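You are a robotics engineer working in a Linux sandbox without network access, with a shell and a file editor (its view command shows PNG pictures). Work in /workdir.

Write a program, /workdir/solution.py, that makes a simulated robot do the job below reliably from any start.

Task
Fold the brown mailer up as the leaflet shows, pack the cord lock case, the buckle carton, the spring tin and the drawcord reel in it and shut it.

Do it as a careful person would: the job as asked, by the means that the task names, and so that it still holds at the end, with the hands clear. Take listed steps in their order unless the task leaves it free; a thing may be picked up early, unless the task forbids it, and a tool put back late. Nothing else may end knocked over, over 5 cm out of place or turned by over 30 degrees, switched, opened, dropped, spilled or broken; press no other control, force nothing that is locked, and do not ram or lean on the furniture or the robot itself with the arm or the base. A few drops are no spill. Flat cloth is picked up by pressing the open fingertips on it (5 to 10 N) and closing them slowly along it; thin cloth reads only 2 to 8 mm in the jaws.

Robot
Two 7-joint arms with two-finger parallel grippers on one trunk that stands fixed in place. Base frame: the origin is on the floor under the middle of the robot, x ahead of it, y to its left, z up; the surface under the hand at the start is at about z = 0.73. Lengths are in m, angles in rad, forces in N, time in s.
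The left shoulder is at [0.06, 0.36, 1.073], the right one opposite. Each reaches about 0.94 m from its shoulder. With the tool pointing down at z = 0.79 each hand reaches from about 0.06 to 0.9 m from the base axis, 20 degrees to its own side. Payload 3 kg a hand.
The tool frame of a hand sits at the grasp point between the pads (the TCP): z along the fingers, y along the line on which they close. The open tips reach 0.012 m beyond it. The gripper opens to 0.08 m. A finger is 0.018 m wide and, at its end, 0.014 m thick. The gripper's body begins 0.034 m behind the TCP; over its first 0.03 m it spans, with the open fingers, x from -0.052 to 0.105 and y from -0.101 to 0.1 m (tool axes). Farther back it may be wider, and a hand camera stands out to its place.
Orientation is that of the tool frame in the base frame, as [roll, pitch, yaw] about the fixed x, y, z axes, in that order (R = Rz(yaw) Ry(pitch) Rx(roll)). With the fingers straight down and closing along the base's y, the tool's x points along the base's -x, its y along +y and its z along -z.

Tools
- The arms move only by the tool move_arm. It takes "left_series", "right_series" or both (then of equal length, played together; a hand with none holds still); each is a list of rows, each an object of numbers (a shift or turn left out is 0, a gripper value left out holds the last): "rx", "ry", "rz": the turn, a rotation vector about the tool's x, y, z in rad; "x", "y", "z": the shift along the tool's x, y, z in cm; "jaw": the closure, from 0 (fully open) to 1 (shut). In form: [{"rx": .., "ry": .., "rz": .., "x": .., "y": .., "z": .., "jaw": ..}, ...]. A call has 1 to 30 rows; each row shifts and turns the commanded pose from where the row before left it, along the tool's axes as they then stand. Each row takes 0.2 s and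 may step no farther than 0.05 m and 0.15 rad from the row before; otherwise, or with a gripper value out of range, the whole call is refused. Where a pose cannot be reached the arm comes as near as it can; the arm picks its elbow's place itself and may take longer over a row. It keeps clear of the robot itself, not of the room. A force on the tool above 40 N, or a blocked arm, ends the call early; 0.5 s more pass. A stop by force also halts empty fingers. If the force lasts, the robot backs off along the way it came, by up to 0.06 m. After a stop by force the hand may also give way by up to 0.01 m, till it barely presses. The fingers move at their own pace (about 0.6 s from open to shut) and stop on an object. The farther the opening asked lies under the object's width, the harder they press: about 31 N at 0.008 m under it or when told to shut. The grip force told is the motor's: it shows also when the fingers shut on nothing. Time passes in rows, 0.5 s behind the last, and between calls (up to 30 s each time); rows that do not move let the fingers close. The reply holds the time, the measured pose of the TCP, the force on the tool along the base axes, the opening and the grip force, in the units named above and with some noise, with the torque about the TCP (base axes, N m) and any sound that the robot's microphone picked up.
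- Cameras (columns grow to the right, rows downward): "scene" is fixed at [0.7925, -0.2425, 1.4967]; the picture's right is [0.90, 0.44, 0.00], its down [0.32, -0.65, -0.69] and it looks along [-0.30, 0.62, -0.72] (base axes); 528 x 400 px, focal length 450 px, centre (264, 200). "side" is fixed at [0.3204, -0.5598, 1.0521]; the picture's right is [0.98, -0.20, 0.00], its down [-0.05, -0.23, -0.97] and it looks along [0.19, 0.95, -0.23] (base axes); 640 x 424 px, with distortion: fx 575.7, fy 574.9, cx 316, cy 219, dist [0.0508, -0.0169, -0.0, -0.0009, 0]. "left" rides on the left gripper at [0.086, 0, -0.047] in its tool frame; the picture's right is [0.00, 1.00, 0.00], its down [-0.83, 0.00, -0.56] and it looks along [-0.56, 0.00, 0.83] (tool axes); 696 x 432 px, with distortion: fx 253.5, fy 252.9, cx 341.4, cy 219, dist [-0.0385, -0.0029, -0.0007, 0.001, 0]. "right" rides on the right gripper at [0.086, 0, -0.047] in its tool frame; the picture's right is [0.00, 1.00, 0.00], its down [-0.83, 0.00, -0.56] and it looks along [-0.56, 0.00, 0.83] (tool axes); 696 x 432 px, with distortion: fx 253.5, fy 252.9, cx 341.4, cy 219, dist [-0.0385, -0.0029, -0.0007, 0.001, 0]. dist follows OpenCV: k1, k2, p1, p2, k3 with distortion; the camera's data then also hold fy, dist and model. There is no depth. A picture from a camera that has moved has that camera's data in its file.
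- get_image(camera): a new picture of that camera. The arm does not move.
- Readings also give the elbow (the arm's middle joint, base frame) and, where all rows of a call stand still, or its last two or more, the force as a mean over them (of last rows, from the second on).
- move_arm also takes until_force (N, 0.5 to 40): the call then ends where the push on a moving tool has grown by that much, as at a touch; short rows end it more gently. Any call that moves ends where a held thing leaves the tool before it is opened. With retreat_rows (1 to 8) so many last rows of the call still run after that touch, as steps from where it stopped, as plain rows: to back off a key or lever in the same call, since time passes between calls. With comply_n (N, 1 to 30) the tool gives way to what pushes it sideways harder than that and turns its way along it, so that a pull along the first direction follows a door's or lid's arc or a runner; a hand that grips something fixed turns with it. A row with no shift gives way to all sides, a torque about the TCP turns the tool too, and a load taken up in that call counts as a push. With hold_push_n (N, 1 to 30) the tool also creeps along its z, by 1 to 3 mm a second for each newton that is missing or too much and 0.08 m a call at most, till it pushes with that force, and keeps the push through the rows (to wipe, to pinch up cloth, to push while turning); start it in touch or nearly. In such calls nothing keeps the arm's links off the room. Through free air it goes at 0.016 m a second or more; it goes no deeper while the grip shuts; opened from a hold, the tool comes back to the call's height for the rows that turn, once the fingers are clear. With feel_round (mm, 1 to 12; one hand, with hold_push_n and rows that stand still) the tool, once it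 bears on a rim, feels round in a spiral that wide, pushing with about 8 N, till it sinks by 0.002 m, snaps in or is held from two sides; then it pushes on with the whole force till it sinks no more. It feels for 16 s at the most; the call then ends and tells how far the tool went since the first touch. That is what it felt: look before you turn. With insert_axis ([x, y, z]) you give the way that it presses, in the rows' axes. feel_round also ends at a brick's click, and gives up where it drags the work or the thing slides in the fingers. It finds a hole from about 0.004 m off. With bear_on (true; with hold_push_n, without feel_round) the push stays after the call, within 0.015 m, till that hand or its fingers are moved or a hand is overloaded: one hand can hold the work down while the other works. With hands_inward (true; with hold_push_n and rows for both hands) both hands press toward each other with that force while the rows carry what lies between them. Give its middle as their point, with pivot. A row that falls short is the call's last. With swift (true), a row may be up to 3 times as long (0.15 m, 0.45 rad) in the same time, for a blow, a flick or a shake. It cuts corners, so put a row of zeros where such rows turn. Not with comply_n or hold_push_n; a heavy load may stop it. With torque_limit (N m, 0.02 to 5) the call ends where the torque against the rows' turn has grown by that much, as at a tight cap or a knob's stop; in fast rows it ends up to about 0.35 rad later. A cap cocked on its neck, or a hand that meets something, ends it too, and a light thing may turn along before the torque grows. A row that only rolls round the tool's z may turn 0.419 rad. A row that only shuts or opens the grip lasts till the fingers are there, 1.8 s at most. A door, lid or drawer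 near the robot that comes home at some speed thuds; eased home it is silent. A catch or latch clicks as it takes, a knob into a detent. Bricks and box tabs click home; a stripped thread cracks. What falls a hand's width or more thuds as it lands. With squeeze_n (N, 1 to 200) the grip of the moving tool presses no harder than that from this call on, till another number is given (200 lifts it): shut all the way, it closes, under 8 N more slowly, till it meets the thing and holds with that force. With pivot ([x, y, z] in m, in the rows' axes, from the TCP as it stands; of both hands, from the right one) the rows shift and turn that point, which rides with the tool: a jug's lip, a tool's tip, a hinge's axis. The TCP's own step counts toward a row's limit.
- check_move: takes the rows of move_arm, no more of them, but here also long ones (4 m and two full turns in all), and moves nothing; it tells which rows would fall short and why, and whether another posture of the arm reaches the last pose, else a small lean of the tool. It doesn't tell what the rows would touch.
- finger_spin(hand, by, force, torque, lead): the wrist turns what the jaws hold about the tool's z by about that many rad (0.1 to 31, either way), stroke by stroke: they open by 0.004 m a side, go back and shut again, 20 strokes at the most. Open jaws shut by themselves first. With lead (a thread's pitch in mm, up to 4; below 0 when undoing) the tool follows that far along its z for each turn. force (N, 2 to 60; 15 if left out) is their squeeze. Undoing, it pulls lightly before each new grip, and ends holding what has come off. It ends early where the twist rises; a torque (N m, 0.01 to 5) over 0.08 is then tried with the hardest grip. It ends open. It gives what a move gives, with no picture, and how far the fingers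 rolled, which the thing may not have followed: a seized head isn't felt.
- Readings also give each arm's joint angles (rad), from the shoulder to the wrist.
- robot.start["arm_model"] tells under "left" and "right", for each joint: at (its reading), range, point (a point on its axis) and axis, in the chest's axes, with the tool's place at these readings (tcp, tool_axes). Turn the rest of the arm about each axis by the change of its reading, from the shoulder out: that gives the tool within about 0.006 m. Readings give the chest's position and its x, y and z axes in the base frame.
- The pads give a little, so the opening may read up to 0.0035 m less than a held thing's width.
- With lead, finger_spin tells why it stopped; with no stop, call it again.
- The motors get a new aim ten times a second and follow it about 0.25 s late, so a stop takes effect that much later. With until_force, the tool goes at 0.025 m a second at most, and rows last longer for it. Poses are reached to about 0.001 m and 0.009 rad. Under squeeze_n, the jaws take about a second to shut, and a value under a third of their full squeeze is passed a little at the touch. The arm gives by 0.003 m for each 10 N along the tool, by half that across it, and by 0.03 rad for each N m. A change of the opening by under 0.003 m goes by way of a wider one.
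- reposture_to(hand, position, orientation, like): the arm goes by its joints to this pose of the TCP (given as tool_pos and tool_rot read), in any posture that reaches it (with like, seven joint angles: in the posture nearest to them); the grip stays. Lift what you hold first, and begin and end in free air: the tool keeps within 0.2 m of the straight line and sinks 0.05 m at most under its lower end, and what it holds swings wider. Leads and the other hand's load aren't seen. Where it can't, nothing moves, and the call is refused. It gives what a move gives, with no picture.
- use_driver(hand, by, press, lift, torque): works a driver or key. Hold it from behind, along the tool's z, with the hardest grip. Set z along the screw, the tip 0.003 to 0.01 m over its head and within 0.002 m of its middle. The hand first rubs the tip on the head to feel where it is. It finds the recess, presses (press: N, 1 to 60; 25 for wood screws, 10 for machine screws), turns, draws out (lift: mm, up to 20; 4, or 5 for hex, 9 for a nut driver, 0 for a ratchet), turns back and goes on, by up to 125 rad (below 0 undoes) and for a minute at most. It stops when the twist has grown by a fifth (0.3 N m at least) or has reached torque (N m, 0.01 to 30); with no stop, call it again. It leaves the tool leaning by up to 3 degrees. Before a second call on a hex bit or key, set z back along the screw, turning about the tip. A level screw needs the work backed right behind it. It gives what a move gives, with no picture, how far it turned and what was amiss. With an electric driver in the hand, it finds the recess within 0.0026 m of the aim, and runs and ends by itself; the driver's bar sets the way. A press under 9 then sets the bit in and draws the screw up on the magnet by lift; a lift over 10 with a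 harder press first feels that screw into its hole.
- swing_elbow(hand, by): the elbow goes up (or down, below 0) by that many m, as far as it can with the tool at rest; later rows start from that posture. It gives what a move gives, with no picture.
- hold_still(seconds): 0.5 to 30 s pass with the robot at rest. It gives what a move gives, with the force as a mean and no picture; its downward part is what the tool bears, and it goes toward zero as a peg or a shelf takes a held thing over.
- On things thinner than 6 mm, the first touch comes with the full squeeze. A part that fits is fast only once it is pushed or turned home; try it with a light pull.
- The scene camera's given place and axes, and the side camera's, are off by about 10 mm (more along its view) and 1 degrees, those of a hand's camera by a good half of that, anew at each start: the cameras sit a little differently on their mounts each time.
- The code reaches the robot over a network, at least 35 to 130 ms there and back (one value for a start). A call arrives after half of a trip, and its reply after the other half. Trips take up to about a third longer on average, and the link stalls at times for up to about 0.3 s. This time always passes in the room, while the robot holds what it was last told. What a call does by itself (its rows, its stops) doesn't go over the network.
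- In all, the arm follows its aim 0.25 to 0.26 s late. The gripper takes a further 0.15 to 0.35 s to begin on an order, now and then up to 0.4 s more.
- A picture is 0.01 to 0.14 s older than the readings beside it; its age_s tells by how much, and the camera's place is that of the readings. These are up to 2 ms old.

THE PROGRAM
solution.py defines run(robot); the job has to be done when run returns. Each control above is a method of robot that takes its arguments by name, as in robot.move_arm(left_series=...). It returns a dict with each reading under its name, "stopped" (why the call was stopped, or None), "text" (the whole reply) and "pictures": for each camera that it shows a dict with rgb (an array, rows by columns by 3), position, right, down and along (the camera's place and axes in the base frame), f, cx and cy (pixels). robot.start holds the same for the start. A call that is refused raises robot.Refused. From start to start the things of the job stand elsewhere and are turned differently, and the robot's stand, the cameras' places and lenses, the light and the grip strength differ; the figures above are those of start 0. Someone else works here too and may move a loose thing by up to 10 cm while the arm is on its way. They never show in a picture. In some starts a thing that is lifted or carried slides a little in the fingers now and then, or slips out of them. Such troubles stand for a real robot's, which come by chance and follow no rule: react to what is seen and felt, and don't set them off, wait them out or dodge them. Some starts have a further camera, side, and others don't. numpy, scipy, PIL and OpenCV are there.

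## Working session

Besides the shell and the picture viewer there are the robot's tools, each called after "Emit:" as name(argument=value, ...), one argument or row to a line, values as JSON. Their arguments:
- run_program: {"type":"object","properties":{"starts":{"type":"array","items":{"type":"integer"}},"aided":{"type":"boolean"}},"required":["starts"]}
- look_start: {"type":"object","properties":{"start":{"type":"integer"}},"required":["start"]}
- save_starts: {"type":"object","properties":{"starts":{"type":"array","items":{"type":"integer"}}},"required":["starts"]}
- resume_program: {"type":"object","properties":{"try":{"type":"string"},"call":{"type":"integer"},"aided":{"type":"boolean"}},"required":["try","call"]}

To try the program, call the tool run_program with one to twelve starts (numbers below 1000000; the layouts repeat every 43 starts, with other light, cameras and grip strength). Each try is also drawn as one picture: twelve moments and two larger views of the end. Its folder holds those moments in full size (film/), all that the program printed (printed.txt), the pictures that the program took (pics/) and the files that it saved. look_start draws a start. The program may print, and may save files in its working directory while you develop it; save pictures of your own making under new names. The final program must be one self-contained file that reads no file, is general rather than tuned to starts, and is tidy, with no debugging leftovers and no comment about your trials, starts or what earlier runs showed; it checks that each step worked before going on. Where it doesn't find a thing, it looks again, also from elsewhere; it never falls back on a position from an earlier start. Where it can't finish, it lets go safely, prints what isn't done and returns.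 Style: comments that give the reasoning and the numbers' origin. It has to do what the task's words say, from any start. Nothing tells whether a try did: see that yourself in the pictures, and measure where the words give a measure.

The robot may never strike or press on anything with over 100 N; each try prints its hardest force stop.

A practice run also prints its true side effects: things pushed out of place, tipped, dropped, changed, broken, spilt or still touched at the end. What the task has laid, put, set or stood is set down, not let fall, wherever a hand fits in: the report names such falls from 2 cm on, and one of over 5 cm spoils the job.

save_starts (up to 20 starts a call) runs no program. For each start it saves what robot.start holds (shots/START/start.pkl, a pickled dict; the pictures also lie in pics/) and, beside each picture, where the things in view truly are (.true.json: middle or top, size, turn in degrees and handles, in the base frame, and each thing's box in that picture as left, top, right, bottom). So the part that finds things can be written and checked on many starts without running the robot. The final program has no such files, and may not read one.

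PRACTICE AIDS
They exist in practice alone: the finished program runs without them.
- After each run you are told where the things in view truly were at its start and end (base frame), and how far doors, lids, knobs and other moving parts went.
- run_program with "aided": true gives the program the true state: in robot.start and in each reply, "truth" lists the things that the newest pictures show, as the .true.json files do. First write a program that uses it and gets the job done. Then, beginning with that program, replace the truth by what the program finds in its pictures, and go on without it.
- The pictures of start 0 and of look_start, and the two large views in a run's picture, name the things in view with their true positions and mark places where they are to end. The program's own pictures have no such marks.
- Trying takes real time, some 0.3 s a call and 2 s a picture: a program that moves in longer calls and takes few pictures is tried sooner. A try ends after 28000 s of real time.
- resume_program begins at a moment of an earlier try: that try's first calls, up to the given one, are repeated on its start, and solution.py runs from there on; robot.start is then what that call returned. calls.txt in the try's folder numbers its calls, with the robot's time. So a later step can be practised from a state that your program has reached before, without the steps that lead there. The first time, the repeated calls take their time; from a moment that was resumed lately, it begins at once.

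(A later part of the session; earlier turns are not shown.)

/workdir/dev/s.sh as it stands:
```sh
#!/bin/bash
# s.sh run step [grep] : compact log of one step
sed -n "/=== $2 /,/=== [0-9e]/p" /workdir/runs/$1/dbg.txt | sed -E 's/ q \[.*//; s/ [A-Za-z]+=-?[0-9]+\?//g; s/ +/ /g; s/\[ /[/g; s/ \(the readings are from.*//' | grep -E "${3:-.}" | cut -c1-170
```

```bash
cd /workdir && sed -n 395,660p src/g_fold.py
```

```text
    bot.together({holder: [holder_at(z) for z in lifts], hand: on_side(side, ramp)}, step=12)
    bot.go(hand, on_side(side, up), step=12)
    bot.wait(2)
    bot.go(hand, on_side(side, up[::-2] + [moved(up[0], 30)]), step=30)
    bot.rise(hand)
    bot.check(hand, {f'{hand} outer wall': (46, 30, 70)})
    still_pinched(bot, holder)


def prepare_side(bot, hand):
    """Folds in the ears of this hand's side, and leaves the side flap resting half raised."""
    holder = OTHER[hand]
    if bot.state.get(f'{hand} outer wall', 0) > 28:
        return
    hold_lid(bot, holder)
    fold_ears(bot, hand)
    raise_flap(bot, hand)
    # If the lid has slid in the jaws, it is taken anew for the next step.
    if np.abs(bot.to_frame(holder, (vec(bot.state['x'], bot.state['y'], TABLE), np.eye(3)))[0]).max() > 5:
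        bot.release(holder)


# ---------------------------------------------------------------- rolling the side walls in

ROLLED_AT = {'right': -22, 'left': -12}  # where along each side wall the jaws close on it


def straddle(pad, z, opening, y=-12):
    """The jaws across the side wall, the inner pad at x = pad and the fingertips at z."""
    return vec(pad + opening / 2, y, z + TIP), down(-Y), opening


def corner_grip(x, y, z, opening, turn, tilt=0, roll=0):
    """The jaws aslant across the front corner, given by the outer finger's pad."""
    out, along = rot(Z, -turn) @ X, rot(Z, -turn) @ Y
    return touching(vec(x, y, z), lean(out, tilt) @ lean(-along, roll) @ down(-along), (0, -opening / 2, TIP), opening)


def flap_upright(bot, hand):
    """Waypoints from beside the resting flap till it stands nearly upright, with the hand turning meanwhile."""
    # The ears press the flap down as their walls are set upright. At 14 degrees the fingertips graze the table.
    angle = bot.state[f'{hand} outer wall']
    angle = 14 if angle < 36 else min(angle - 13, 50)
    # While the hand is low it leans little, so that its camera passes over what stands beside the work.
    ramp = [flap_ramp(a, np.interp(a, [14, 35, 48], [12, 25, 35])) for a in np.linspace(angle, 60, 5)]
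    return [moved(ramp[0], 25, 0, 40), moved(ramp[0], 25)] + ramp + [flap_peg(135, 91, 35, 30, -25)]


def wall_angles(hand, *angles):
    return dict(zip((f'{hand} outer wall', f'{hand} wall top', f'{hand} inner wall'), angles))


def is_curled(bot, hand):
    """Whether the flap has been rolled before and has sprung back."""
    return bot.state.get(f'{hand} wall top', 0) + bot.state.get(f'{hand} inner wall', 0) > 48


def push_curled(bot, hand, square_up):
    """The outer finger pushes a curled flap upright; the inner one then comes over its end and presses it down.

    In between, square_up() sets the front and back walls upright. Any sooner, their ears would press the flap flat.
    """
    def grips(*places):
        return on_side(SIDE[hand], [corner_grip(x, ROLLED_AT[hand], z, opening, 0, tilt) for x, z, opening, tilt in places])

    # The jaws come down round the curl, which is 60 mm wide. The hand then tips outward as it pushes, or the
    # inner finger would meet the flap's end and unroll it.
    outside = 108 + 58 * cos(bot.state[f'{hand} outer wall'])
    upright = grips((outside, 90, 80, 0), (outside, 30, 80, 0), (128, 40, 80, 10), (110, 47, 80, 24), (97, 50, 80, 35))
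    over = grips(*[(96, 50, 56, 35)] * 4, (96, 49, 54, 18), (97, 46, 50, 0), (97, 35, 50, 0))
    bot.approach(hand, upright + over)
    bot.go(hand, upright[1:], step=10)
    square_up()
    bot.go(hand, over, step=5, turn=0.06)


def set_front(bot, hand, angle, tilt):
    """Pinches the front wall, if it is not held yet, and presses it down at this angle."""
    if bot.holding.get(hand) != 'front wall':
        way = [front_grip(bot.state['front'], 0, opening, up, 68, tilt) for opening, up in ((50, 100), (None, 50))]
        pinch(bot, hand, on_side(SIDE[hand], way), 'front wall')
    bot.go(hand, on_side(SIDE[hand], [front_grip(angle, -3.5, x=68, tilt=tilt)] * 2), step=2)
    bot.expect({'front': min(angle, 89)})


def seat_wall(bot, hand):
    """Closes the jaws on the doubled wall and presses its top down with the palm till both tabs click home."""
    def both_pads(z, opening, x=90):
        return straddle(x - opening / 2, z, opening, y)

    def go(way, **options):
        bot.go(hand, on_side(SIDE[hand], way), **options)

    y, bot.clicks, bot.holding[hand] = ROLLED_AT[hand], 0, 'side wall'
    go([straddle(*p, y) for p in ((52, 33, 45), (57, 28, 40), (62, 24, 35), (67, 22, 30), (72, 22, 24), (78, 22, 18))], step=4)
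    go([both_pads(20, 14, 88)] * 2, step=6)
    # The wall is three cards thick, 9.4 mm, or up to 20 while its tabs stand on the base. A hard grip would pry its top up.
    bot.grip(hand, 0, squeeze=10)
    if bot.width(hand) > 26:
        raise Trouble(f'the {hand} inner wall is jammed')
    if bot.width(hand) < 6:
        bot.expect(wall_angles(hand, 18, 30, 0))
        raise Trouble(f'the {hand} flap has slipped past the finger')
    if bot.holding[OTHER[hand]] != 'front wall':
        # The front ear props the wall's top up unless the front wall is upright. The back ear is now
        # clamped in the doubled wall, so the other hand is free to change over.
        bot.expect({**wall_angles(hand, 90, 85, 95), 'front': 83, 'back': 87, 'lid': 3})
        try:
            set_front(bot, OTHER[hand], 90, 27)
        except (Trouble, bot.robot.Refused):
            bot.release(OTHER[hand])
            set_front(bot, OTHER[hand], 90, 21)
    # The tabs slip into their slots only while the wall is held loosely.
    for light in (9, 7, 4):
        bot.grip(hand, light)
        go([both_pads(12, light)], step=3)
        go([both_pads(9, light)] * 2, step=3)
        go([both_pads(9, 14)] * 3)
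        go([straddle(70, 9, 30, y)] * 2 + [straddle(70, 25, 30, y)])
        if bot.clicks >= 2:
            break
        go([both_pads(20, 14, 88)] * 2, step=6)
        bot.grip(hand, 0)
    bot.park(OTHER[hand])
    bot.release(hand)
    bot.rise(hand)
    # Where clicks were missed, the look has to tell.
    if bot.clicks < 2:
        bot.check(hand, wall_angles(hand, (90, 80, 100), (86, 60, 120), (94, 60, 130)))
    bot.settle({**wall_angles(hand, 90, 88, 92), f'{hand} front ear': 90, f'{hand} back ear': 90})
    bot.look([hand])


def roll_wall(bot, hand, fold):
    """Lets fold() put the flap over the ears, then seats it. Let go of too soon, a flap springs back curled."""
    try:
        fold(bot)
        seat_wall(bot, hand)
    except Trouble:
        if is_curled(bot, hand):
            bot.expect({**wall_angles(hand, 42, 52, 62), **({'front': 68, 'back': 70} if hand == 'right' else {})})
        raise


def fold_right_flap(bot):
    """The ears fit under the wall's top only if the front and back walls stand upright. The left hand sets the
    back wall so; the right catches the front wall with its outer finger while the inner one folds the flap over."""
    up = flap_upright(bot, 'right') + [flap_peg(*p) for p in ((128, 93, 35, 60, -25), (120, 94, 32, 90, -28),
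                                                              (107, 95, 26, 110, -30), (95, 96, 18, 125, -34))]
    catch = [corner_grip(120, -78, 76, 56, 55, 20, 4)] + [
        corner_grip(*p, 66, 70, 23, 12) for p in ((110, -90, 68), (100, -92, 58), (92, -90, 49), (92, -74, 49), (92, -54.5, 49))]
    fold = [corner_grip(*p) for p in ((93, -54, 48, 64, 60, 18, 12), (94, -53.5, 47, 60, 50, 11, 12), (95, -52.5, 43, 56, 43, 4, 8))]
    square = [corner_grip(*p) for p in ((97, -53, 42, 54, 25), (98, -50, 42, 52, 10), (98, -40, 40, 50, 0), (97, -22, 35, 50, 0))]
    hold_lid(bot, 'left')
    bot.approach('right', up + catch + fold + square)
    bot.go('right', up[1:] + catch[:2], step=11)
    # Sent 6 mm too low, the left hand presses with 10 to 16 N.
    bot.go('left', [lid_grip('left', 92, -6, bend=-1)], step=8)
    if bot.force('left')[2] < 6:
        bot.go('right', catch[:1] + up[:3:-1], step=20)
        raise Trouble('the lid has slid in the jaws')
    bot.go('right', catch[2:], step=8)
    bot.expect(wall_angles('right', 90, 90, 30))
    bot.go('right', fold, step=5, turn=0.08)
    bot.go('right', square, step=6, turn=0.1)


def fold_left_flap(bot):
    """The outer finger pushes the flap over, the inner one draws its end down inside."""
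    up = flap_upright(bot, 'left') + [flap_peg(*p) for p in ((128, 93, 35, 60, -20), (120, 94, 32, 90, -12),
                                                             (107, 95, 26, 90, -12), (95, 96, 18, 90, -12))]
    over = [straddle(*p) for p in ((90, 98, 50), (72, 88, 50), (60, 76, 50), (50, 63, 55))]
    inside = [straddle(*p) for p in ((48, 50, 55), (47, 44, 50), (47, 35, 50))]
    bot.approach('left', on_side(-1, up + over + inside))
    # Till the flap is up, the front wall is drawn outward: upright, its ear would dig into the flap and jam it.
    set_front(bot, 'right', 84, 25)
    bot.go('left', on_side(-1, up[1:]), step=12)
    set_front(bot, 'right', 90, 25)
    bot.expect(wall_angles('left', 90, 90, 30))
    bot.go('left', on_side(-1, over), step=8)
    bot.go('left', on_side(-1, inside), step=5)


def fold_curled_right_flap(bot):
    """No finger of the right hand is free to catch the front wall. So the left lays one on the peak of each left
    ear (61 mm high), presses with about 18 N, and draws both walls upright by closing its jaws."""
    def on_ears(z, opening):
        return on_side(-1, [touching(vec(87, 0, z), sideways(82), (-9, 0, TIP), opening)])[0]

    def square_up():
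        bot.go('left', [on_ears(*p) for p in [*np.linspace((53, 80), (48, 44), 7), (48, 44), (48, 44)]])

    bring(bot, bot.place)
    bot.approach('left', [moved(on_ears(100, 80), -30), on_ears(64, 80), on_ears(48, 44)])
    bot.holding['left'] = 'ears'
    bot.go('left', [on_ears(64, 80)], step=25)
    bot.go('left', [on_ears(55, 80)], step=2)
    bot.expect({'left outer wall': 18})
    push_curled(bot, 'right', square_up)


def fold_curled_left_flap(bot):
    set_front(bot, 'right', 84, 25)
    push_curled(bot, 'left', lambda: set_front(bot, 'right', 90, 25))


def roll_right(bot):
    if 'right inner wall' not in bot.settled:
        roll_wall(bot, 'right', fold_curled_right_flap if is_curled(bot, 'right') else fold_right_flap)


def roll_left(bot):
    """The right wall now keeps the back wall up."""
    if 'left inner wall' not in bot.settled:
        bot.release('left')
        bring(bot, bot.place)
        set_front(bot, 'right', 90, 25)
        roll_wall(bot, 'left', fold_curled_left_flap if is_curled(bot, 'left') else fold_left_flap)
    bot.settle({'front': 89, 'base': 0})


# ---------------------------------------------------------------- shutting the lid

def sideways(tilt=75):
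    return lean(X, tilt) @ down(-X)


def hold_ledge(bot, hand):
    """Lays both fingers on a side wall's top (61 mm high) and presses with about 20 N. They spread as wide as
    that side's wing allows, so that the mailer cannot swivel."""
    y, opening = (-1, 76) if f'{hand} wing' in bot.settled else (-17, 50)

    def ledge(z):
        return touching(vec(91, y, 61 + z), sideways(79), (-9, 0, TIP), opening)

    if bot.holding.get(hand) == 'ledge':
        return
    way = on_side(SIDE[hand], [moved(ledge(30), 50), ledge(12), ledge(0), ledge(-8)])
    bot.approach(hand, way)
    bot.holding[hand] = 'ledge'
    bot.go(hand, way[1:3], step=25)
    bot.go(hand, way[3:] * 2, step=3)


def bend_tuck(bot):
    """The left hand pinches the tuck and turns it about its crease, while the lid gives way backward."""
    def grip(lid, tuck, out=0, opening=None):
        R, Q = lean(X, 55) @ down(-X), rot(X, lid + tuck)
        return vec(0, 55.5, 59.5) + rot(X, lid) @ Z * 107.6 + Q @ (vec(62, 0, 35) - out * R[:, 2]), Q @ R, opening

    if bot.state.get('tuck', 0) > 30:
        return
    bring(bot, bot.place)
    hold_ledge(bot, 'right')
    start = bot.state['back'] + bot.state['lid'] - 90, bot.state.get('tuck', 0)
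    bent, rest = (-12, 100), (-1, 50)
    pinch(bot, 'left', on_side(-1, [grip(*start, 50, 50), grip(*start), grip(*bent), grip(*rest, 60)]), 'tuck')
    bot.go('left', on_side(-1, [grip(*angles) for angles in
                                [*np.linspace(start, bent, 12), *[bent] * 4, *np.linspace(bent, rest, 7)]]))
    bot.grip('left', 24)
    bot.go('left', on_side(-1, [grip(*rest, 60)]))
    del bot.holding['left']
    bot.rise('left')
    bot.expect({'lid': 4})
    bot.check('left', {'tuck': (46, 30, 70)})
```

```bash
cd /workdir && sed -n 1,395p src/g_fold.py
```

```text
# ---------------------------------------------------------------- raising the front and back walls
# A crease springs back: bent to an angle, it comes to rest at about 0.6 of what that angle has over 14 degrees.
# So whatever has to stay up by itself is bent well beyond its place. Waypoints are in the mailer's frame.

def turned_round(way):
    """The same waypoints with the camera on the other side of the fingers."""
    return [(w[0], w[1] @ np.diag([-1.0, -1.0, 1.0]), *w[2:]) for w in way]


def variants():
    """The ways of doing a thing from either side, with the camera either way round."""
    return [lambda way, side=side, turn=turn: turn(on_side(side, way)) for side in (1, -1) for turn in (list, turned_round)]


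# The corners of the shut fingertips' end, in the tool frame.
TIP_CORNERS = np.array([(x, y, TIP) for x in (-9, 9) for y in (-13.5, 13.5)])


def wedge(turn, roll, tilt, y, z):
    """The shut fingertips before the front wall, with their foremost corner at y and their lowest at z."""
    R = rot(X, tilt) @ rot(Y, roll) @ rot(Z, turn) @ down(-Y)
    corners = TIP_CORNERS @ R.T
    return vec(35, y - corners[:, 1].max(), z - corners[:, 2].min()), R, 0


def under_front(angle, reach):
    """The leaning fingertips' foremost corner on the front wall's outside, at this reach from its crease."""
    return wedge(0, 0, 25, -55.5 - reach * cos(angle) - HALF_CARD * sin(angle), reach * sin(angle) - 7.6)


WRIGGLE = [wedge(*w) for w in ((-8, 5, 3, -109.5, 0), (-8, 11, 5, -109, 0), (0, 11, 6, -109, 0), (8, 11, 7, -108.5, 0),
                               (8, 8, 15, -107.5, 0), (8, 4, 24, -105, 0), (4, 0, 25, -102, 3))]


def lift_edge(bot, hand, variant):
    """The fingertips are too blunt to slip under card that lies flat. So one is pressed against the edge (at
    y = -113) and carries it up by friction as the hand rolls; the hand then swivels the other in below it."""
    bot.go(hand, variant([wedge(-8, 0, 2, -121, 4)]), step=8)
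    bot.go(hand, variant([wedge(-8, 0, 2, -120, 0)] * 2 + [wedge(-8, 0, 2, -109.5, 0)]), step=2, again=0)
    # Where the edge is as seen, it holds the hand back by 3 mm; the rest is what the look was off by.
    off = 0
    while off < 6 and bot.short(hand)[1] + 3 > 1.2:
        bot.shift(hand, 2 * Y, step=2, again=0)
        off += 2
    off += bot.short(hand)[1] + 3
    bot.go(hand, variant([moved(w, y=off) for w in WRIGGLE]), step=1.5, turn=0.035, again=0)
    # The edge may stay caught on the fingertips' corner. So it is only lifted till it will rest 30 mm high.
    bot.go(hand, variant([under_front(a, np.interp(a, [20, 35, 65], [49, 48, 52])) for a in range(20, 66, 5)]), step=6)
    bot.go(hand, variant([under_front(*p) for p in ((45, 52), (25, 54), (18, 70))]), step=12)


def share_out(bot, works, holds):
    """Which hand does the work, and in which variant and by which of the ways, while the other holds.

    works and holds are lists of (cost, way).
    """
    options = []
    for worker in OTHER:
        bot.set_frame(worker, bot.state)
        for extra, work in works:
            for variant in variants():
                q, cost = bot.plan(worker, variant(work))
                # An awkward posture of one arm matters less than the two crowding each other.
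                options.append(((cost + extra) / 2, q, worker, variant, variant(work)))
    least, best = UNREACHABLE, None
    for cost, q, worker, variant, work in sorted(options, key=lambda option: option[0]):
        for extra, hold in holds:
            if cost + extra < least:
                swept = bot.arm[worker].balls(q)
                total = cost + extra + bot.plan(OTHER[worker], variant(hold), None, swept)[1]
                if total < least:
                    least, best = total, (worker, variant, work, variant(hold), swept)
    if not best:
        raise Trouble('the arms cannot reach it together')
    return best


def raise_front(bot):
    """One hand holds the blank down; the other works its fingertips under the front wall and pushes it over."""
    rest = bot.state.get('front', 0)
    if rest > 44:
        return
    push = [under_front(14, 68)] + [under_front(a, 42) for a in range(22, 108, 5)]
    way = [wedge(-8, 0, 2, -124, 20), *WRIGGLE, push[8], push[-1], under_front(30, 85)]
    # Where the holding arm passes above it, the working hand comes and goes by the side.
    works = [(cost, [moved(way[0], *aside), *way, moved(way[-1], *aside)]) for cost, aside in ((0, ()), (1.5, (90, -30, 40)))]
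    # The holding fingertips touch at z = 18, behind the rising wall. Out of line with the push, they let the blank swivel.
    holds = [(abs(x - 35) / 14, [(vec(x, y, z), lean(away, tilt) @ down(camera * away), 78) for z in (50, 23, 14)])
             for x, y, away in ((35, 40, Y), (35, 72, X), (35, 72, -X), (0, 40, Y), (75, 72, X), (-5, 72, -X), (-40, 72, -X), (-75, 72, -X))
             for tilt, camera in ((25, 1), (25, -1), (38, -1))]
    worker, variant, work, hold, swept = share_out(bot, works, holds)
    holder = OTHER[worker]
    bot.approach(holder, hold, swept)
    bot.holding[holder] = 'base'
    bot.go(holder, hold[1:2], step=15)
    bot.go(holder, hold[2:], step=4)
    bot.press(holder, 28)
    # Leaning, it has pushed the blank along; drawn back a little, it is ready to take the other hand's push.
    bot.shift(holder, -1.5 * Y)
    bot.approach(worker, work)
    bot.go(worker, work[1:2])
    bot.expect({'front': max(rest, 20)})
    if rest < 22:
        lift_edge(bot, worker, variant)
    bot.go(worker, variant(push), step=7)
    bot.wait(3)
    bot.go(worker, variant(push[:1:-3]) + work[-2:], step=15)
    bot.rise(worker)
    bot.check(worker, {'front': (55, 44, 80)})
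    bot.park(worker)
    bot.release(holder)
    bot.rise(holder)


def front_grip(angle, lift=0, opening=None, up=50, x=63, tilt=25):
    """The jaws on the front wall, which stands at this angle; the hand leans outward along the wall."""
    Q = rot(X, 90 - angle)
    return vec(x, -55.5, HALF_CARD + lift) + Q @ Z * up, Q @ lean(X, tilt) @ down(X), opening


def rocked(state, way):
    """Waypoints on the front wall, where the lid's weight has rocked the base up about the back crease."""
    Q, hinge = rot(X, -state.get('base', 0)), vec(0, 55.5, HALF_CARD)
    return [(hinge + Q @ (p - hinge), Q @ R, opening) for p, R, opening in way]


def pinch(bot, hand, way, kind, leave_room=None):
    """Comes in along the way's first two waypoints and shuts the jaws on the card."""
    bot.approach(hand, way, leave_room)
    bot.holding[hand] = kind
    bot.go(hand, way[1:2], step=15)
    bot.grip(hand, 0)
    still_pinched(bot, hand)


def still_pinched(bot, hand):
    if not 1.5 < bot.width(hand) < 8:
        raise Trouble(f'the {hand} hand has no hold of the {bot.holding[hand]}')


def carry_places(start, goal, step=20):
    """The places that the blank passes, turning about its middle (y = 80), which goes straight."""
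    def middle(place):
        return vec(place['x'] - 80 * sin(place['yaw']), place['y'] + 80 * cos(place['yaw']))

    turn = wrap(goal['yaw'] - start['yaw'])
    places = []
    for share in np.linspace(0, 1, 2 + int(max(distance(start, goal), 4 * abs(turn)) / step)):
        (x, y), yaw = middle(start) + share * (middle(goal) - middle(start)), start['yaw'] + share * turn
        places.append({'x': x + 80 * sin(yaw), 'y': y - 80 * cos(yaw), 'yaw': yaw})
    return places


def bring(bot, goal):
    """Carries the mailer to the goal by its front wall, in two goes where one arm cannot turn it so far."""
    def way_of(hand, variant, tilt, places):
        angle = max(64, bot.state['front'])
        # Lifted by 45 mm it clears what lies about; the tuck's end trails on the table.
        grips = variant([front_grip(a, lift, w, up, 58, tilt) for a, lift, w, up in
                         ((angle, 0, 44, 95), (angle, 0, 44, 49), (max(angle, 70), 45, 0, 49), (max(angle, 70), 0, 0, 49))])
        way = rocked(bot.state, grips[:2])
        for place, grip in [(place, grips[2]) for place in places] + [(places[-1], grips[3])]:
            R = rot(Z, place['yaw'])
            way.append(bot.to_frame(hand, (vec(place['x'], place['y'], TABLE) + R @ grip[0], R @ grip[1])))
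        return way

    for _ in range(3):
        if near(bot.state, goal, bot.leeway, 0.3 * bot.leeway):
            return
        for hand in OTHER:
            bot.release(hand)
            bot.set_frame(hand, bot.state)
        whole = carry_places(bot.state, goal, 60)
        options = []
        for penalty, places in ((0, whole), (8, whole[:len(whole) // 2 + 1])):
            options += [(bot.plan(hand, way_of(hand, variant, tilt, places))[1] + penalty, hand, variant, tilt, places)
                        for hand in OTHER for variant in variants() for tilt in (0, 25)]
            cost, *best = min(options, key=lambda option: option[0])
            if cost < 8:
                break
        hand, places = best[0], best[-1]
        pinch(bot, hand, way_of(*best), 'front wall')
        way = way_of(*best)
        bot.go(hand, way[2:-1], step=20, turn=0.1)
        bot.go(hand, way[-1:], step=12)
        bot.expect(places[-1])
        bot.release(hand)
        bot.rise(hand)
        bot.look([hand], {'front': 15})
    if not near(bot.state, goal, 20, 6):
        raise Trouble('the mailer is not at the place of work')


def tip_up_base(bot):
    """The back wall has no free edge to get under. So the lid is held down and the base is swung up about the
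    back crease by the front wall; laid down again, it leaves the lid standing off the table."""
    def grip(angle, opening=None, up=48):
        return front_grip(angle, 0, opening, up, 55, 0)

    def tipped(angle):
        # The front wall leans back meanwhile, so that the hand can stay nearly upright.
        return moved(grip(angle + np.interp(angle, [0, 25, 65], [72, 50, 30])), y=111 * (1 - cos(angle)), z=111 * sin(angle))

    if bot.state.get('back', 0) > 12 and bot.state['front'] > 60:
        return
    bring(bot, bot.first_place)
    angle = max(64, bot.state['front'])
    hold = [(vec(*p), lean(-X, 25) @ down(-X), 70) for p in
            ((-64, 165, 40), (-64, 165, 22), (-64, 165, 12), (-64, 165, 32), (-194, 165, 82), (-194, 125, 182))]
    work = rocked(bot.state, [grip(angle, 44, 95), grip(angle)]) + [tipped(25), tipped(50), tipped(65), grip(125)]
    bot.set_frame('right', bot.state)
    bot.approach('left', hold, bot.sweep('right', work))
    bot.holding['left'] = 'lid'
    bot.go('left', hold[1:2])
    bot.go('left', hold[2:3] * 2, step=4)
    pinch(bot, 'right', work, 'front wall')
    bot.expect({'base': 14, 'back': 14, 'lid': 5})
    bot.go('right', [tipped(a) for a in [*range(0, 65, 5), *range(65, 29, -5)]], step=12)
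    bot.go('left', hold[3:])
    del bot.holding['left']
    bot.go('right', [tipped(a) for a in range(25, -1, -5)], step=12)
    still_pinched(bot, 'right')
    bot.go('right', [grip(a) for a in [*range(79, 126, 7), 125]])
    bot.wait(4)
    bot.go('right', [grip(a) for a in range(121, 71, -7)])
    bot.release('right')
    bot.rise('right')
    bot.check('right', {'front': (70, 60, 85), 'back': (18, 10, 40), 'base': (16, -5, 40)})


def raise_back(bot):
    """The left hand's fingers get under the tuck's end and push lid and back wall over; the right holds a flap down."""
    def push(angle, reach, tilt, up=0):
        """The fingers' side, `up` mm from their end, at this reach from the back crease."""
        point = vec(np.interp(angle, [70, 110], [40, -45]), 55.5 + reach * cos(angle), reach * sin(angle))
        return touching(point, lean(Y, tilt) @ down(-Y), (9, 0, TIP - up), 0)

    def under_tuck(angle):
        # The tuck's end (217 mm out) is let slide down the fingers: friction then helps to lift it and cannot jam it.
        return push(angle, 217, np.interp(angle, [20, 60], [15, 33]), np.interp(angle - rest, [0, 8, 40], [30, 22, 15]))

    if bot.state['back'] > 65:
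        return
    bring(bot, bot.first_place)
    # The holding hand stands clear of the wing's sweep, and upright, so that its camera passes over low things.
    hold = [(vec(188, 0, z), down(X), 80) for z in (55, 19, 12)]
    bot.approach('right', hold)
    bot.holding['right'] = 'flap'
    bot.go('right', hold[1:2], step=12)
    bot.go('right', hold[2:], step=4)
    bot.press('right', 22)
    bot.expect({'base': 0})
    rest = bot.state['back'] + 0.73 * bot.state.get('lid', 0)
    under = [moved(under_tuck(rest), y=20, z=40), moved(under_tuck(rest), y=10)] + [under_tuck(a) for a in np.arange(rest + 8, 62, 8)]
    # Pushed there, the lid's crease bears 0.7 of the back crease's load and bends by 10 degrees without giving. Nearer
    # in it would bear less, but on the way the fingertips catch in the tuck's crease (166 mm out) and buckle the lid.
    over = [push(a, np.interp(a, [70, 80], [195, 188]), np.interp(a, [120, 140], [35, 25])) for a in (*range(70, 131, 10), 139)]
    bot.approach('left', under + over)
    bot.go('left', under[1:] + over[:-1], step=20)
    bot.go('left', over[-1:], step=8)
    bot.wait(12)
    bot.expect({'back': 74})
    bot.go('left', over[::-1] + [push(55, 215, 20)], step=30)
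    bot.rise('left')
    bot.release('right')
    bot.rise('right')
    bot.check('right', {'back': (76, 65, 90), 'lid': (4, -8, 14)})


# ---------------------------------------------------------------- ears and side walls
# Waypoints are written for the right side and mirrored for the left.

def lid_grip(hand, angle, lift=0, opening=None, out=0, bend=0):
    """The jaws on the lid's upper corner, the back wall standing at this angle."""
    Q, way_in = rot(X, angle + bend), unit([-1, -1, 0])
    crease = vec(0, 55.5, HALF_CARD + lift) + rot(X, angle) @ Y * 58
    return on_side(SIDE[hand], [(crease + Q @ (vec(74, 99.5, 0) - out * way_in), Q @ axes(way_in, -Z), opening)])[0]


def hold_lid(bot, hand):
    """Takes the lid's corner, where the hand is out of the other's way, slides the mailer to the place of work
    and presses it down."""
    if bot.holding.get(hand) == 'lid':
        return
    if not near(bot.state, bot.place, 200, 15):
        bring(bot, bot.place)
    angle, bend = bot.state['back'], bot.state.get('lid', 0)
    bot.set_frame(hand, bot.state)
    way = [lid_grip(hand, angle, 0, 60, 70, bend), lid_grip(hand, angle, bend=bend)]
    shift = rot(Z, -bot.state['yaw']) @ vec(bot.place['x'] - bot.state['x'], bot.place['y'] - bot.state['y'], 0)
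    pinch(bot, hand, way + [moved(lid_grip(hand, *p), *shift) for p in ((92, 0), (70, 85))], 'lid')
    bot.release(OTHER[hand])
    if not near(bot.state, bot.place, 0.75 * bot.leeway, 0.2 * bot.leeway):
        bot.set_frame(hand, bot.place)
        bot.go(hand, [lid_grip(hand, angle, 2, bend=bend)], step=15, turn=0.05)
        bot.expect(bot.place)
    bot.go(hand, [lid_grip(hand, angle, -4, bend=bend)], step=2)
    bot.go(hand, [lid_grip(hand, 82, -4)], step=6)
    bot.expect({'back': 82, 'lid': 0})


def back_ear_start(angle):
    """The rear finger's pad behind the back ear; the open jaws then reach round it."""
    out = rot(Z, -0.6 * max(angle, 0)) @ X
    opening = np.interp(angle, [10, 50], [44, 26])
    point = vec(90, 59, 32) + rot(Z, -angle) @ vec(35, HALF_CARD, 0)
    return touching(point, lean(out, 22) @ down(out), (-9, -opening / 2, TIP), opening)


def back_ear_push(angle):
    """The inner finger of the open hand against the back ear, 38 mm from its crease."""
    along, normal = rot(Z, -angle) @ X, rot(Z, -angle) @ Y
    # The middle of the fingertip keeps this far from the card's middle.
    away = HALF_CARD + 7.5 * abs(normal[0]) + 9 * abs(normal[1])
    # While the outer finger is far out, it keeps above the things that stand beside the work (40 mm high).
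    crease = vec(90, 59, np.interp(angle, [48, 88], [48, 30]))
    return touching(crease + 38 * along + away * normal, lean(-Y, 15) @ down(-Y), (0, 47.5, TIP), 80)


def fold_back_ear(bot, hand):
    """Bends the ear to 145 degrees, so that it rests at 73. The wing above it leaves no room for a pinch."""
    start, push = back_ear_start, back_ear_push
    parts = [([moved(start(-16), 45, 0, 30), moved(start(-16), 24, 0, 9), start(-16)], 45),
             ([start(a) for a in range(0, 81, 10)], 10),
             ([start(a) for a in (60, 40, 20)] + [moved(start(20), 40, -10, 10), moved(start(20), 60, -20, 60),
                                                  moved(push(28), 35, -10, 32), moved(push(28), 30)], 45),
             ([push(a) for a in range(28, 149, 10)], 10),
             ([push(a) for a in range(138, 57, -20)] + [moved(push(58), 20, 0, 4), moved(push(58), 20, -10, 35)], 45)]
    bot.approach(hand, on_side(SIDE[hand], [w for way, _ in parts for w in way[::2]]))
    for way, step in parts:
        bot.go(hand, on_side(SIDE[hand], way), step=step)


def fold_front_ear(bot, hand):
    """Pinches the ear and turns it about its crease. A push would tip the front wall in and dig the ear into the flap."""
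    def grip(angle, opening=None):
        turn = rot(X, 6) @ rot(Z, angle)  # the front wall is kept at 84 degrees, so that the ear rises as it turns
        return vec(90, -55.5, HALF_CARD) + turn @ vec(35, 0, 36), turn @ down(X), opening

    def way(turn):
        rest = bot.state.get(f'{hand} front ear', 0)
        astride = moved(grip(rest, 40), y=4 - 38 * cos(bot.state['front']))
        return turn(on_side(SIDE[hand], [moved(astride, z=55), astride]
                            + [grip(a) for a in [*np.arange(rest, 142, 8), 142, 142, *range(134, 77, -8)]]
                            + [grip(76, 24)] * 3 + [moved(grip(76), z=55)]))

    bot.set_frame(hand, bot.state)
    turn = min((list, turned_round), key=lambda turn: bot.plan(hand, way(turn)[::3], bot.balls(OTHER[hand]))[1])
    pinch(bot, hand, way(turn), 'front ear')
    bot.go(hand, way(turn)[2:])
    del bot.holding[hand]


def fold_ears(bot, hand):
    for ear, fold in ((f'{hand} back ear', fold_back_ear), (f'{hand} front ear', fold_front_ear)):
        if ear not in bot.settled:
            fold(bot, hand)
            bot.rise(hand)
            bot.check(hand, {ear: (73, 55, 180)})
            bot.settle({ear: 73})


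def flap_ramp(angle, tilt, y=-28):
    """The side of the shut fingers, 22 mm from their end, under the tip of the side flap (122 mm long)."""
    tip = vec(93.4, y, HALF_CARD) + rot(Y, -angle) @ vec(122, 0, -HALF_CARD)
    return touching(tip, lean(X, tilt) @ down(X), (-9, 0, TIP - 22), 0)


def flap_peg(x, z, tilt, turn, y):
    """The shut fingertips with their innermost corner at x and z."""
    R = lean(X, tilt) @ down(rot(Z, -turn) @ X)
    corner = min(TIP_CORNERS @ R.T, key=lambda corner: corner[0])
    return vec(x - corner[0], y, z - corner[2]), R, 0


def raise_flap(bot, hand):
    """The other hand lifts the mailer by 85 mm; this one gets under the side flap, which rises on it as the
    mailer comes down again, and pushes it upright."""
    def holder_at(lift):
        # Aloft, the back wall is let lean back, or the base would hang down.
        return lid_grip(holder, np.interp(lift, [0, 40], [78, 70]), lift)

    holder, side = OTHER[hand], SIDE[hand]
    lifts = vec(85, 80, 73, 65, 55, 45, 35, 25, 15, 7, 0, -3.5)
    heights = np.maximum(0, 0.92 * lifts)
    ramp = [moved(flap_ramp(np.degrees(np.arcsin((heights[0] - z) / 122)), 29, -15), 3, 0, z) for z in heights]
    under = [moved(ramp[0], 28, 0, 40), moved(ramp[0], 28), ramp[0]]
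    up = [flap_ramp(a, 35) for a in (44, 50, 56)] + [flap_peg(95 + 98 * cos(a), HALF_CARD + 98 * sin(a), 35, 0, -28)
                                                    for a in range(64, 95, 6)]
    bot.approach(hand, on_side(side, [moved(under[0], z=30)] + under + ramp[::3] + up[::2]))
    bot.go(holder, [holder_at(z) for z in (3, 20, 85)], step=20, turn=0.1)
    bot.go(hand, on_side(side, under), step=18)
    bot.together({holder: [holder_at(z) for z in lifts], hand: on_side(side, ramp)}, step=12)
```

```bash
cd /workdir && dev/s.sh 085_start197 7 | head -70; cat dev/x_curl0.py dev/x_inj2.py; cat dev/build.sh; ls runs/085_start197 runs/085_start197/film runs/085_start197/pics
```

```text
[0] === 7 rolling in the right wall t=0 real 0
[1] swing:898 r [478 51 296] e [-0.8 1. -0.2] F [0.1 -0.1 0.2] w 79.9 | rP=56 rI=45 rfe=71 L=5 lbe=73 M(491,120,1) y-89 t0
[2] swing r cost 0.6 [-0.1 -1. 0. 2.8 0. 1.4 -0.1] 
[3] swing:898 l [-117 52 296] e [-0.1 -0.1 -0.5] F [-0.1 0.4 -0.6] w 50.2 | B=75 L=5 lfe=67 lO=36 lbe=73 M(10,1,1) y1 t0
[4] swing l cost 0.8 [0.1 -0.3 -0.1 2.5 -0. 1. -1.5] 
[5] swing r cost 0.2 [0.6 -0.1 0. 2.2 0. 1. -1. ] 
[7] LOOK lr 0.95 err(0.2,-0.5) -0.3 F71(+1) R-0(-0) B74(-1) L5(+1) lfe73(+6) lO37(+1) rO50(-0) rP70(+13) rI42(-2)
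[8] swing l cost 0.7 [-0.2 -0.3 0.2 2.5 0.8 1. 1.1] 
[9] LOOK l 0.99 err(-1.6,-0.4) -0.2 lfe73(+6) rP66(+10) rI41(-4)
[10] approach:1018 l [-128 0 111] e [-1. 1. 0.7] F [-0. -0.6 0.9] w 80.0 | B=75 L=5 F=70 lfe=67 lO=33 lbe=73 M(2,0,1) y0 t0
[11] fold_curled_right_flap:1984 l [-98 0 75] e [-1. 1. 0.7] F [-0.1 -1.9 -0.1] w 80.0 | B=75 L=5 F=70 lfe=67 lO=20 lbe=73 M(1,0,1) y0 t0
[12] fold_curled_right_flap:1985 l [-98 0 66] e [-0.6 0.4 3.1] F [-1.8 -0.5 14.8] w 80.0 | B=75 L=5 F=70 lfe=67 lO=16 lbe=73 M(2,0,2) y0 t0
[13] swing r cost 1.3 [1.7 0.1 -0.9 2.1 0.1 1. 0.6] 
[14] LOOK r 0.96 err(0.9,0.0) -0.3 lfe73(+5) rP63(+7) rI38(-7)
[15] approach:1018 r [107 -22 102] e [1.1 1.1 0.8] F [0.2 1. 0.2] w 79.9 | rbe=73 rP=56 rI=45 rO=47 rfe=69 lfe=68 lO=16 lbe=74 M(-1,-0,2) y0 t0
[16] push_curled:1860 r [91 -22 59] e [-0.6 0.5 -0.9] F [1.1 0.2 -0.1] w 79.9 | rbe=76 rP=56 rI=45 rO=52 rfe=73 lfe=67 lO=16 lbe=73 M(-1,-0,2) y0 t0
[17] push_curled:1860 r [71 -22 83] e [0.4 0.2 0.1] F [1.4 -0.4 0.4] w 80.0 | rbe=88 rP=56 rI=45 rO=85 rfe=87 lfe=67 lO=17 lbe=74 M(-1,-0,3) y0 t1
[18] square_up:1979 l [-98 0 59] e [-0.9 2.2 4.8] F [-2.4 3.3 15.6] w 44.2 | rbe=89 rP=56 rI=45 rO=85 rfe=89 lfe=66 lO=4 lbe=72 M(2,0,2) y0 t0
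[19] push_curled:1862 r [80 -22 76] e [0.6 0.1 -0.1] F [0.1 0.7 0.3] w 56.1 | rbe=90 rP=55 rI=45 rO=90 rfe=90 lfe=67 lO=6 lbe=74 M(-1,-0,1) y0 t0
[20] push_curled:1862 r [80 -22 76] e [0.6 0.1 -0.1] F [0. 0.5 -0.2] w 56.1 | rbe=90 rP=55 rI=45 rO=90 rfe=90 lfe=67 lO=6 lbe=74 M(-1,-0,1) y0 t0
[21] push_curled:1862 r [72 -22 58] e [0.2 -0.8 0.6] F [-0.4 -0.2 1.3] w 50.2 | rbe=89 rP=64 rI=52 rO=86 rfe=89 lfe=67 lO=4 lbe=74 M(-1,-0,1) y0 t0
[22] push_curled:1862 r [72 -22 47] e [-0.4 -0.7 -0.3] F [0.6 0.1 -1.1] w 50.2 | rbe=89 rP=71 rI=57 rO=86 rfe=89 lfe=67 lO=4 lbe=74 M(-1,-0,2) y0 t0
[23] STOP stopped in row 8 (right hand): the held thing left the tool; the commanded pose is now the measured one
[24] after_stop:757 l [-98 0 59] e [-0. 1.7 4.6] F [-1.7 1.5 19.9] w 43.7 | rbe=90 rP=74 rI=93 rO=89 rfe=89 lfe=66 lO=5 lbe=74 M(2,0,2) y0 t0
[25] after_stop:758 r [87 -22 34] e [0.1 0. 0.5] F [-1.3 0.2 1.7] w 17.6 | rbe=90 rP=74 rI=96 rO=89 rfe=90 lfe=66 lO=5 lbe=74 M(-1,-0,1) y0 t0
[25] seat_wall:1883 r [87 -22 34] e [0.1 0. 0.5] F [-1.3 0.2 1.7] w 17.6 | rbe=90 rP=74 rI=96 rO=89 rfe=90 lfe=66 lO=5 lbe=74 M(-1,-0,1) y0 t0
[26] seat_wall:1884 r [88 -22 32] e [-0.7 -0.4 1.1] F [-2.2 -1.3 3. ] w 14.7 | rbe=90 rP=73 rI=99 rO=89 rfe=90 lfe=66 lO=5 lbe=74 M(-1,-0,1) y0 t0
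[27] seat_wall:1886 r [88 -22 32] e [-0.2 -0.3 1.1] F [-2.8 -0.2 2.8] w 13.8 | rbe=90 rP=72 rI=102 rO=89 rfe=90 lfe=66 lO=4 lbe=74 M(-1,-0,1) y0 t0
[28] release:1037 l [-157 0 97] e [-0.4 -0.2 -0.8] F [1.1 1.2 -0.2] w 57.5 | rbe=90 rP=70 rI=105 rO=90 rfe=90 lfe=65 lO=16 M(3,0,1) y0 t0
[29] swing:898 l [-160 -1 301] e [-0.7 0.9 0.1] F [0.4 -0. -0.3] w 57.5 | rbe=90 rP=70 rI=108 rO=90 B=82 rfe=90 L=4 F=82 lfe=65 M(-1,-0,1) y0 t0
[30] swing l cost 3.7 [0.1 -0.4 0.3 2.6 0.2 1. -1.3] 
[31] LOOK l 1.00 err(0.3,-0.3) -0.1 lfe73(+8) lO18(+3) rbe73(-16) rfe73(-16) rP85(+15) rI95(-16)
[32] approach:1018 l [-68 -68 101] e [1.2 0.6 0.5] F [-0.3 0.2 0.1] w 49.8 | rbe=90 rP=70 rI=110 rO=90 B=82 rfe=90 F=82 lfe=65 lO=16 M(-0,0,2) y0 t0
[33] pinch:1527 l [-68 -62 51] e [-0.2 0.7 -0.3] F [0.4 -0.9 0.8] w 49.8 | rbe=90 rP=70 rI=110 rO=90 rfe=90 F=82 lfe=65 lO=16 lbe=73 M(-0,0,2) y0 t0
[34] pinch:1528 l [-68 -62 51] e [-0.2 0.5 -0.5] F [-0. -0.9 0.4] w 3.1 | rbe=90 rP=70 rI=110 rO=90 rfe=90 F=83 lfe=65 lO=16 lbe=73 M(-0,0,2) y0 t0
[35] set_front:1870 l [-68 -56 48] e [-0.3 0.1 3. ] F [0.8 -1. 9.4] w 3.1 | rbe=90 rP=70 rI=110 rO=90 rfe=90 F=89 lfe=64 lO=8 lbe=73 M(-0,0,1) y0 t0
[36] seat_wall:1903 r [88 -22 32] e [0.2 -0.8 0. ] F [2.7 -0.8 2.1] w 10.7 | rbe=90 rP=69 rI=109 rO=90 rfe=90 F=89 lfe=64 lO=8 lbe=73 M(-1,-0,1) y0 t0
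[37] seat_wall:1904 r [90 -22 24] e [-1.5 0. 4.7] F [-2. -1.8 9.9] w 10.1 | rbe=90 rP=69 rI=110 rO=90 rfe=90 F=89 lfe=64 lO=8 lbe=73 M(-1,-0,1) y0 t0
[38] seat_wall:1905 r [90 -22 21] e [-1.5 0.1 7.5] F [-1.7 -3.5 17.7] w 10.0 | rbe=90 rP=69 rI=110 rO=90 rfe=90 F=89 lfe=64 lO=8 lbe=73 M(-1,-0,1) y0 t0
[39] seat_wall:1906 r [90 -22 21] e [-1.3 -0.1 7.8] F [-0.3 1.3 -0.5] w 14.0 | rbe=90 rP=69 rI=110 rO=90 rfe=90 F=89 lfe=64 lO=7 lbe=73 M(-1,-0,2) y0 t0
[40] seat_wall:1907 r [85 -22 37] e [0.1 -0.5 -0.9] F [-1.5 -0.8 0.6] w 30.1 | rbe=89 rP=68 rI=92 rO=89 rfe=89 F=89 lfe=64 lO=8 lbe=73 M(-2,1,1) y0 t0
[41] seat_wall:1910 r [88 -22 32] e [-1.3 -0.2 1.3] F [-5.2 0.3 4.1] w 15.0 | rbe=89 rP=73 rI=100 rO=89 rfe=89 F=89 lfe=64 lO=8 lbe=73 M(-2,1,1) y0 t0
[42] seat_wall:1911 r [88 -22 32] e [0.7 0.2 1.2] F [0. 0.1 5. ] w 8.9 | rbe=90 rP=69 rI=111 rO=90 rfe=90 F=90 lfe=64 lO=7 lbe=73 M(-2,1,1) y0 t0
[43] seat_wall:1903 r [88 -22 32] e [0.7 0. 1.3] F [-0.6 -0.1 0.1] w 9.0 | rbe=90 rP=69 rI=111 rO=90 rfe=90 F=90 lfe=64 lO=7 lbe=73 M(-2,-0,2) y0 t0
[44] seat_wall:1904 r [90 -22 24] e [-1.2 0.5 6. ] F [0.8 -4.2 14.8] w 9.6 | rbe=90 rP=79 rI=101 rO=90 rfe=90 F=89 lfe=64 lO=8 lbe=73 M(-2,-0,1) y0 t0
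[45] NOTE ['heard: click, click']
[45] seat_wall:1905 r [90 -22 21] e [-1.1 1. 6.5] F [1.2 -2.9 16.3] w 9.5 | rbe=90 rP=80 rI=100 rO=90 rfe=90 F=89 lfe=64 lO=8 lbe=73 M(-2,-0,1) y0 t0
[46] seat_wall:1906 r [90 -22 21] e [-1. 0.8 6.7] F [-0.5 -0.2 -0.4] w 14.3 | rbe=89 rP=80 rI=99 rO=90 rfe=90 F=89 lfe=64 lO=8 lbe=73 M(-2,-0,2) y0 t0
[47] seat_wall:1907 r [85 -22 37] e [0.8 0.4 -0.9] F [-0.6 0.2 0.1] w 30.3 | rbe=89 rP=82 rI=97 rO=90 rfe=90 F=89 lfe=64 lO=8 lbe=73 M(-2,1,1) y0 t0
[48] release:1037 l [-95 -56 116] e [-1.6 -0.3 -1. ] F [-0.1 -0.2 -0.2] w 49.6 | rbe=89 rP=82 rI=97 rO=90 B=83 rfe=90 F=89 lfe=64 M(-0,0,1) y0 t0
[49] swing:898 l [434 215 300] e [-1.5 -0. -1.3] F [1.2 0.2 0.7] w 49.6 | rbe=89 rP=82 rI=97 rO=90 B=83 rfe=90 L=4 F=89 lfe=64 M(491,121,1) y-89 t0
[50] swing l cost 0.2 [-0.4 -0.8 0. 2.2 0. 1.7 -0.4] 
[51] release:1037 r [85 -22 112] e [-0.1 0.5 -1.7] F [0.3 0.5 -0.5] w 79.6 | rbe=89 rP=82 rI=97 rO=90 B=83 rfe=90 L=4 F=89 M(-2,-0,1) y0 t0
[52] seat_wall:1914 r [85 -22 300] e [0.7 2.2 -1.4] F [-0.1 0.3 -0.5] w 79.6 | rbe=89 rP=82 rI=97 rO=90 rfe=90 L=4 F=89 M(-2,-0,1) y0 t0
[53] LOOK r 0.97 err(1.5,-0.1) 0.0 lfe73(+9) rP88(+6) rI92(-5)
[53] === 8 rolling in the left wall t=513 real 60
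_s7=STEPS[7][1]; ONCE=[1]
def s7(bot):
    if ONCE:
        ONCE.pop(); bot.take_aim(OTHER); bot.holding.clear()
        bot.expect({**wall_angles('right',42,52,62),'front':68,'back':70}); bot.look_from_both_sides()
    _s7(bot)
STEPS[7]=(STEPS[7][0],s7)

POS={0: (448, 131, -64), 1: (407, 123, -76), 2: (510, 26, -126), 3: (573, 222, 127), 4: (500, 119, -157), 5: (419, 108, -68), 6: (447, 231, -178), 7: (448, 136, -129), 8: (416, 180, -114), 9: (499, 141, -46), 10: (393, 119, -79), 11: (592, 103, 160), 12: (372, 156, -92), 13: (483, 67, -59), 14: (445, 42, -105), 15: (559, 171, 37), 16: (457, 111, 151), 17: (532, 79, -78), 18: (334, 74, -91), 19: (561, 145, -144), 20: (464, 171, -118), 21: (497, 201, -149), 22: (480, 83, -106), 23: (490, 133, -97), 24: (426, 24, -117), 25: (576, 192, -145), 26: (431, 149, -72), 27: (461, 128, -147), 28: (497, 129, -98), 29: (566, 79, -153), 30: (456, 84, -53), 31: (478, 167, -109), 32: (492, 31, -87), 33: (571, 129, -99), 34: (552, 150, -81), 35: (527, 53, -159), 36: (588, 97, -178), 37: (550, 130, -69), 38: (539, 151, 162), 39: (427, 137, -32), 40: (438, 76, 142), 41: (464, 125, 144), 42: (490, 55, -160)}
PLAN={8: {'right': 1, 'lid': 92}, 9: {'left': 1, 'lid': 80}, 10: {'right': 1, 'drawcord reel': -45}, 11: {'left': 1, 'lid': 88}, 12: {'lid': 75}, 13: {'right': 1, 'left': 1}, 14: {'lid': 96}}
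INJ={}
_survey=survey
def survey2(bot):
    _survey(bot); s=bot.state
    n=min(POS,key=lambda n:np.hypot(POS[n][0]-s['x'],POS[n][1]-s['y'])+abs(wrap(POS[n][2]-s['yaw']))); INJ.update(PLAN.get(n,{})); dbg('[0] layout',n,INJ)
STEPS[0]=(STEPS[0][0],survey2)
_seat=seat_wall
def seat_wall(bot,hand,y):
    if INJ.pop(hand,None):
        bot.go(hand,on_side(SIDE[hand],[straddle(*p,y) for p in ((52,33,45),(57,28,40),(62,24,35),(67,22,30))]),step=4)
        bot.go(hand,on_side(SIDE[hand],[straddle(50,24,60,y)]*3+[straddle(50,80,60,y)]),step=10)
        raise Trouble('INJECTED curl')
    _seat(bot,hand,y)
_put=put_in
def put_in(bot,name,x,y):
    if name not in INJ: return _put(bot,name,x,y)
    go=bot.go
    def cut(hand,way,**kw):
        if sys._getframe(1).f_code.co_name=='put_in' and len(way)==6:
            xd=INJ.pop(name); go(hand,way[:4]+[fingers(xd,-22,85)],step=35); go(hand,[fingers(xd,-22,85,80)]*3); raise Trouble('INJECTED drop')
        return go(hand,way,**kw)
    bot.go=cut
    try: _put(bot,name,x,y)
    finally: del bot.go
_fallen=fallen_in
def fallen_in(*a):
    r=_fallen(*a); dbg('[0] fallen_in',r and np.round(r)); return r

_tuck=tuck_in; _on_tuck=on_tuck
def tuck_in(bot):
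    global on_tuck
    kind=INJ.pop('lid',None)
    if not kind: return _tuck(bot)
    dbg('[0] INJECTED lid',kind)
    on_tuck=lambda x,slope,tuck,face:_on_tuck(x,slope,min(tuck,kind),face)
    try: _tuck(bot)
    finally: on_tuck=_on_tuck
INJ['right']=1
#!/bin/bash
# [SLOW="{'expr':(chunk,[cams])}"] build.sh final | LAST AID ATTEMPTS [run step]
cd /workdir
if [ "$1" = final ]; then cat src/[a-z]_*.py > solution.py; else
python3 - "$@" <<'P'
import sys,glob,os,pickle
a=sys.argv[1:]; t=open('dev/tail.py').read()
for k,v in dict(LAST=a[0],AID=a[1],ATTEMPTS=a[2],RESUME=repr((a[3],int(a[4]))) if len(a)>3 else 'None',SLOW=os.environ.get('SLOW','{}'),EXTRA=open(os.environ['EXTRA']).read() if 'EXTRA' in os.environ else '').items(): t=t.replace(f'__{k}__',v)
open('solution.py','w').write(''.join(open(f).read() for f in sorted(glob.glob('src/[a-z]_*.py')))+t)
if len(a)>3:
    L=pickle.load(open(f'runs/{a[3]}/log.pkl','rb')); n=len(open(f'runs/{a[3]}/calls.txt').read().strip().split('\n'))
    last=int([l for l in open(f'runs/{a[3]}/dbg.txt') if '=== end' in l][-1].split(']')[0][1:]); n=int(open(f'runs/{a[3]}/calls.txt').read().strip().split('\n')[-1].split()[0])
    print('resume at call',n-last+L['marks'][int(a[4])]['n'])
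P
fi
python3 -m py_compile solution.py
runs/085_start197:
calls.txt
dbg.txt
film
film.png
log.pkl
pics
printed.txt
solution.py

runs/085_start197/film:
00_420s.png
01_443s.png
02_443s.png
03_466s.png
04_466s.png
05_491s.png
06_491s.png
07_518s.png
08_518s.png
09_545s.png
10_545s.png
11_558s.png

runs/085_start197/pics:
266_left.json
266_left.png
267_right.json
267_right.png
269_left.json
269_left.png
275_right.json
275_right.png
293_left.json
293_left.png
316_right.json
316_right.png
318_right.json
318_right.png
325_left.json
325_left.png
```

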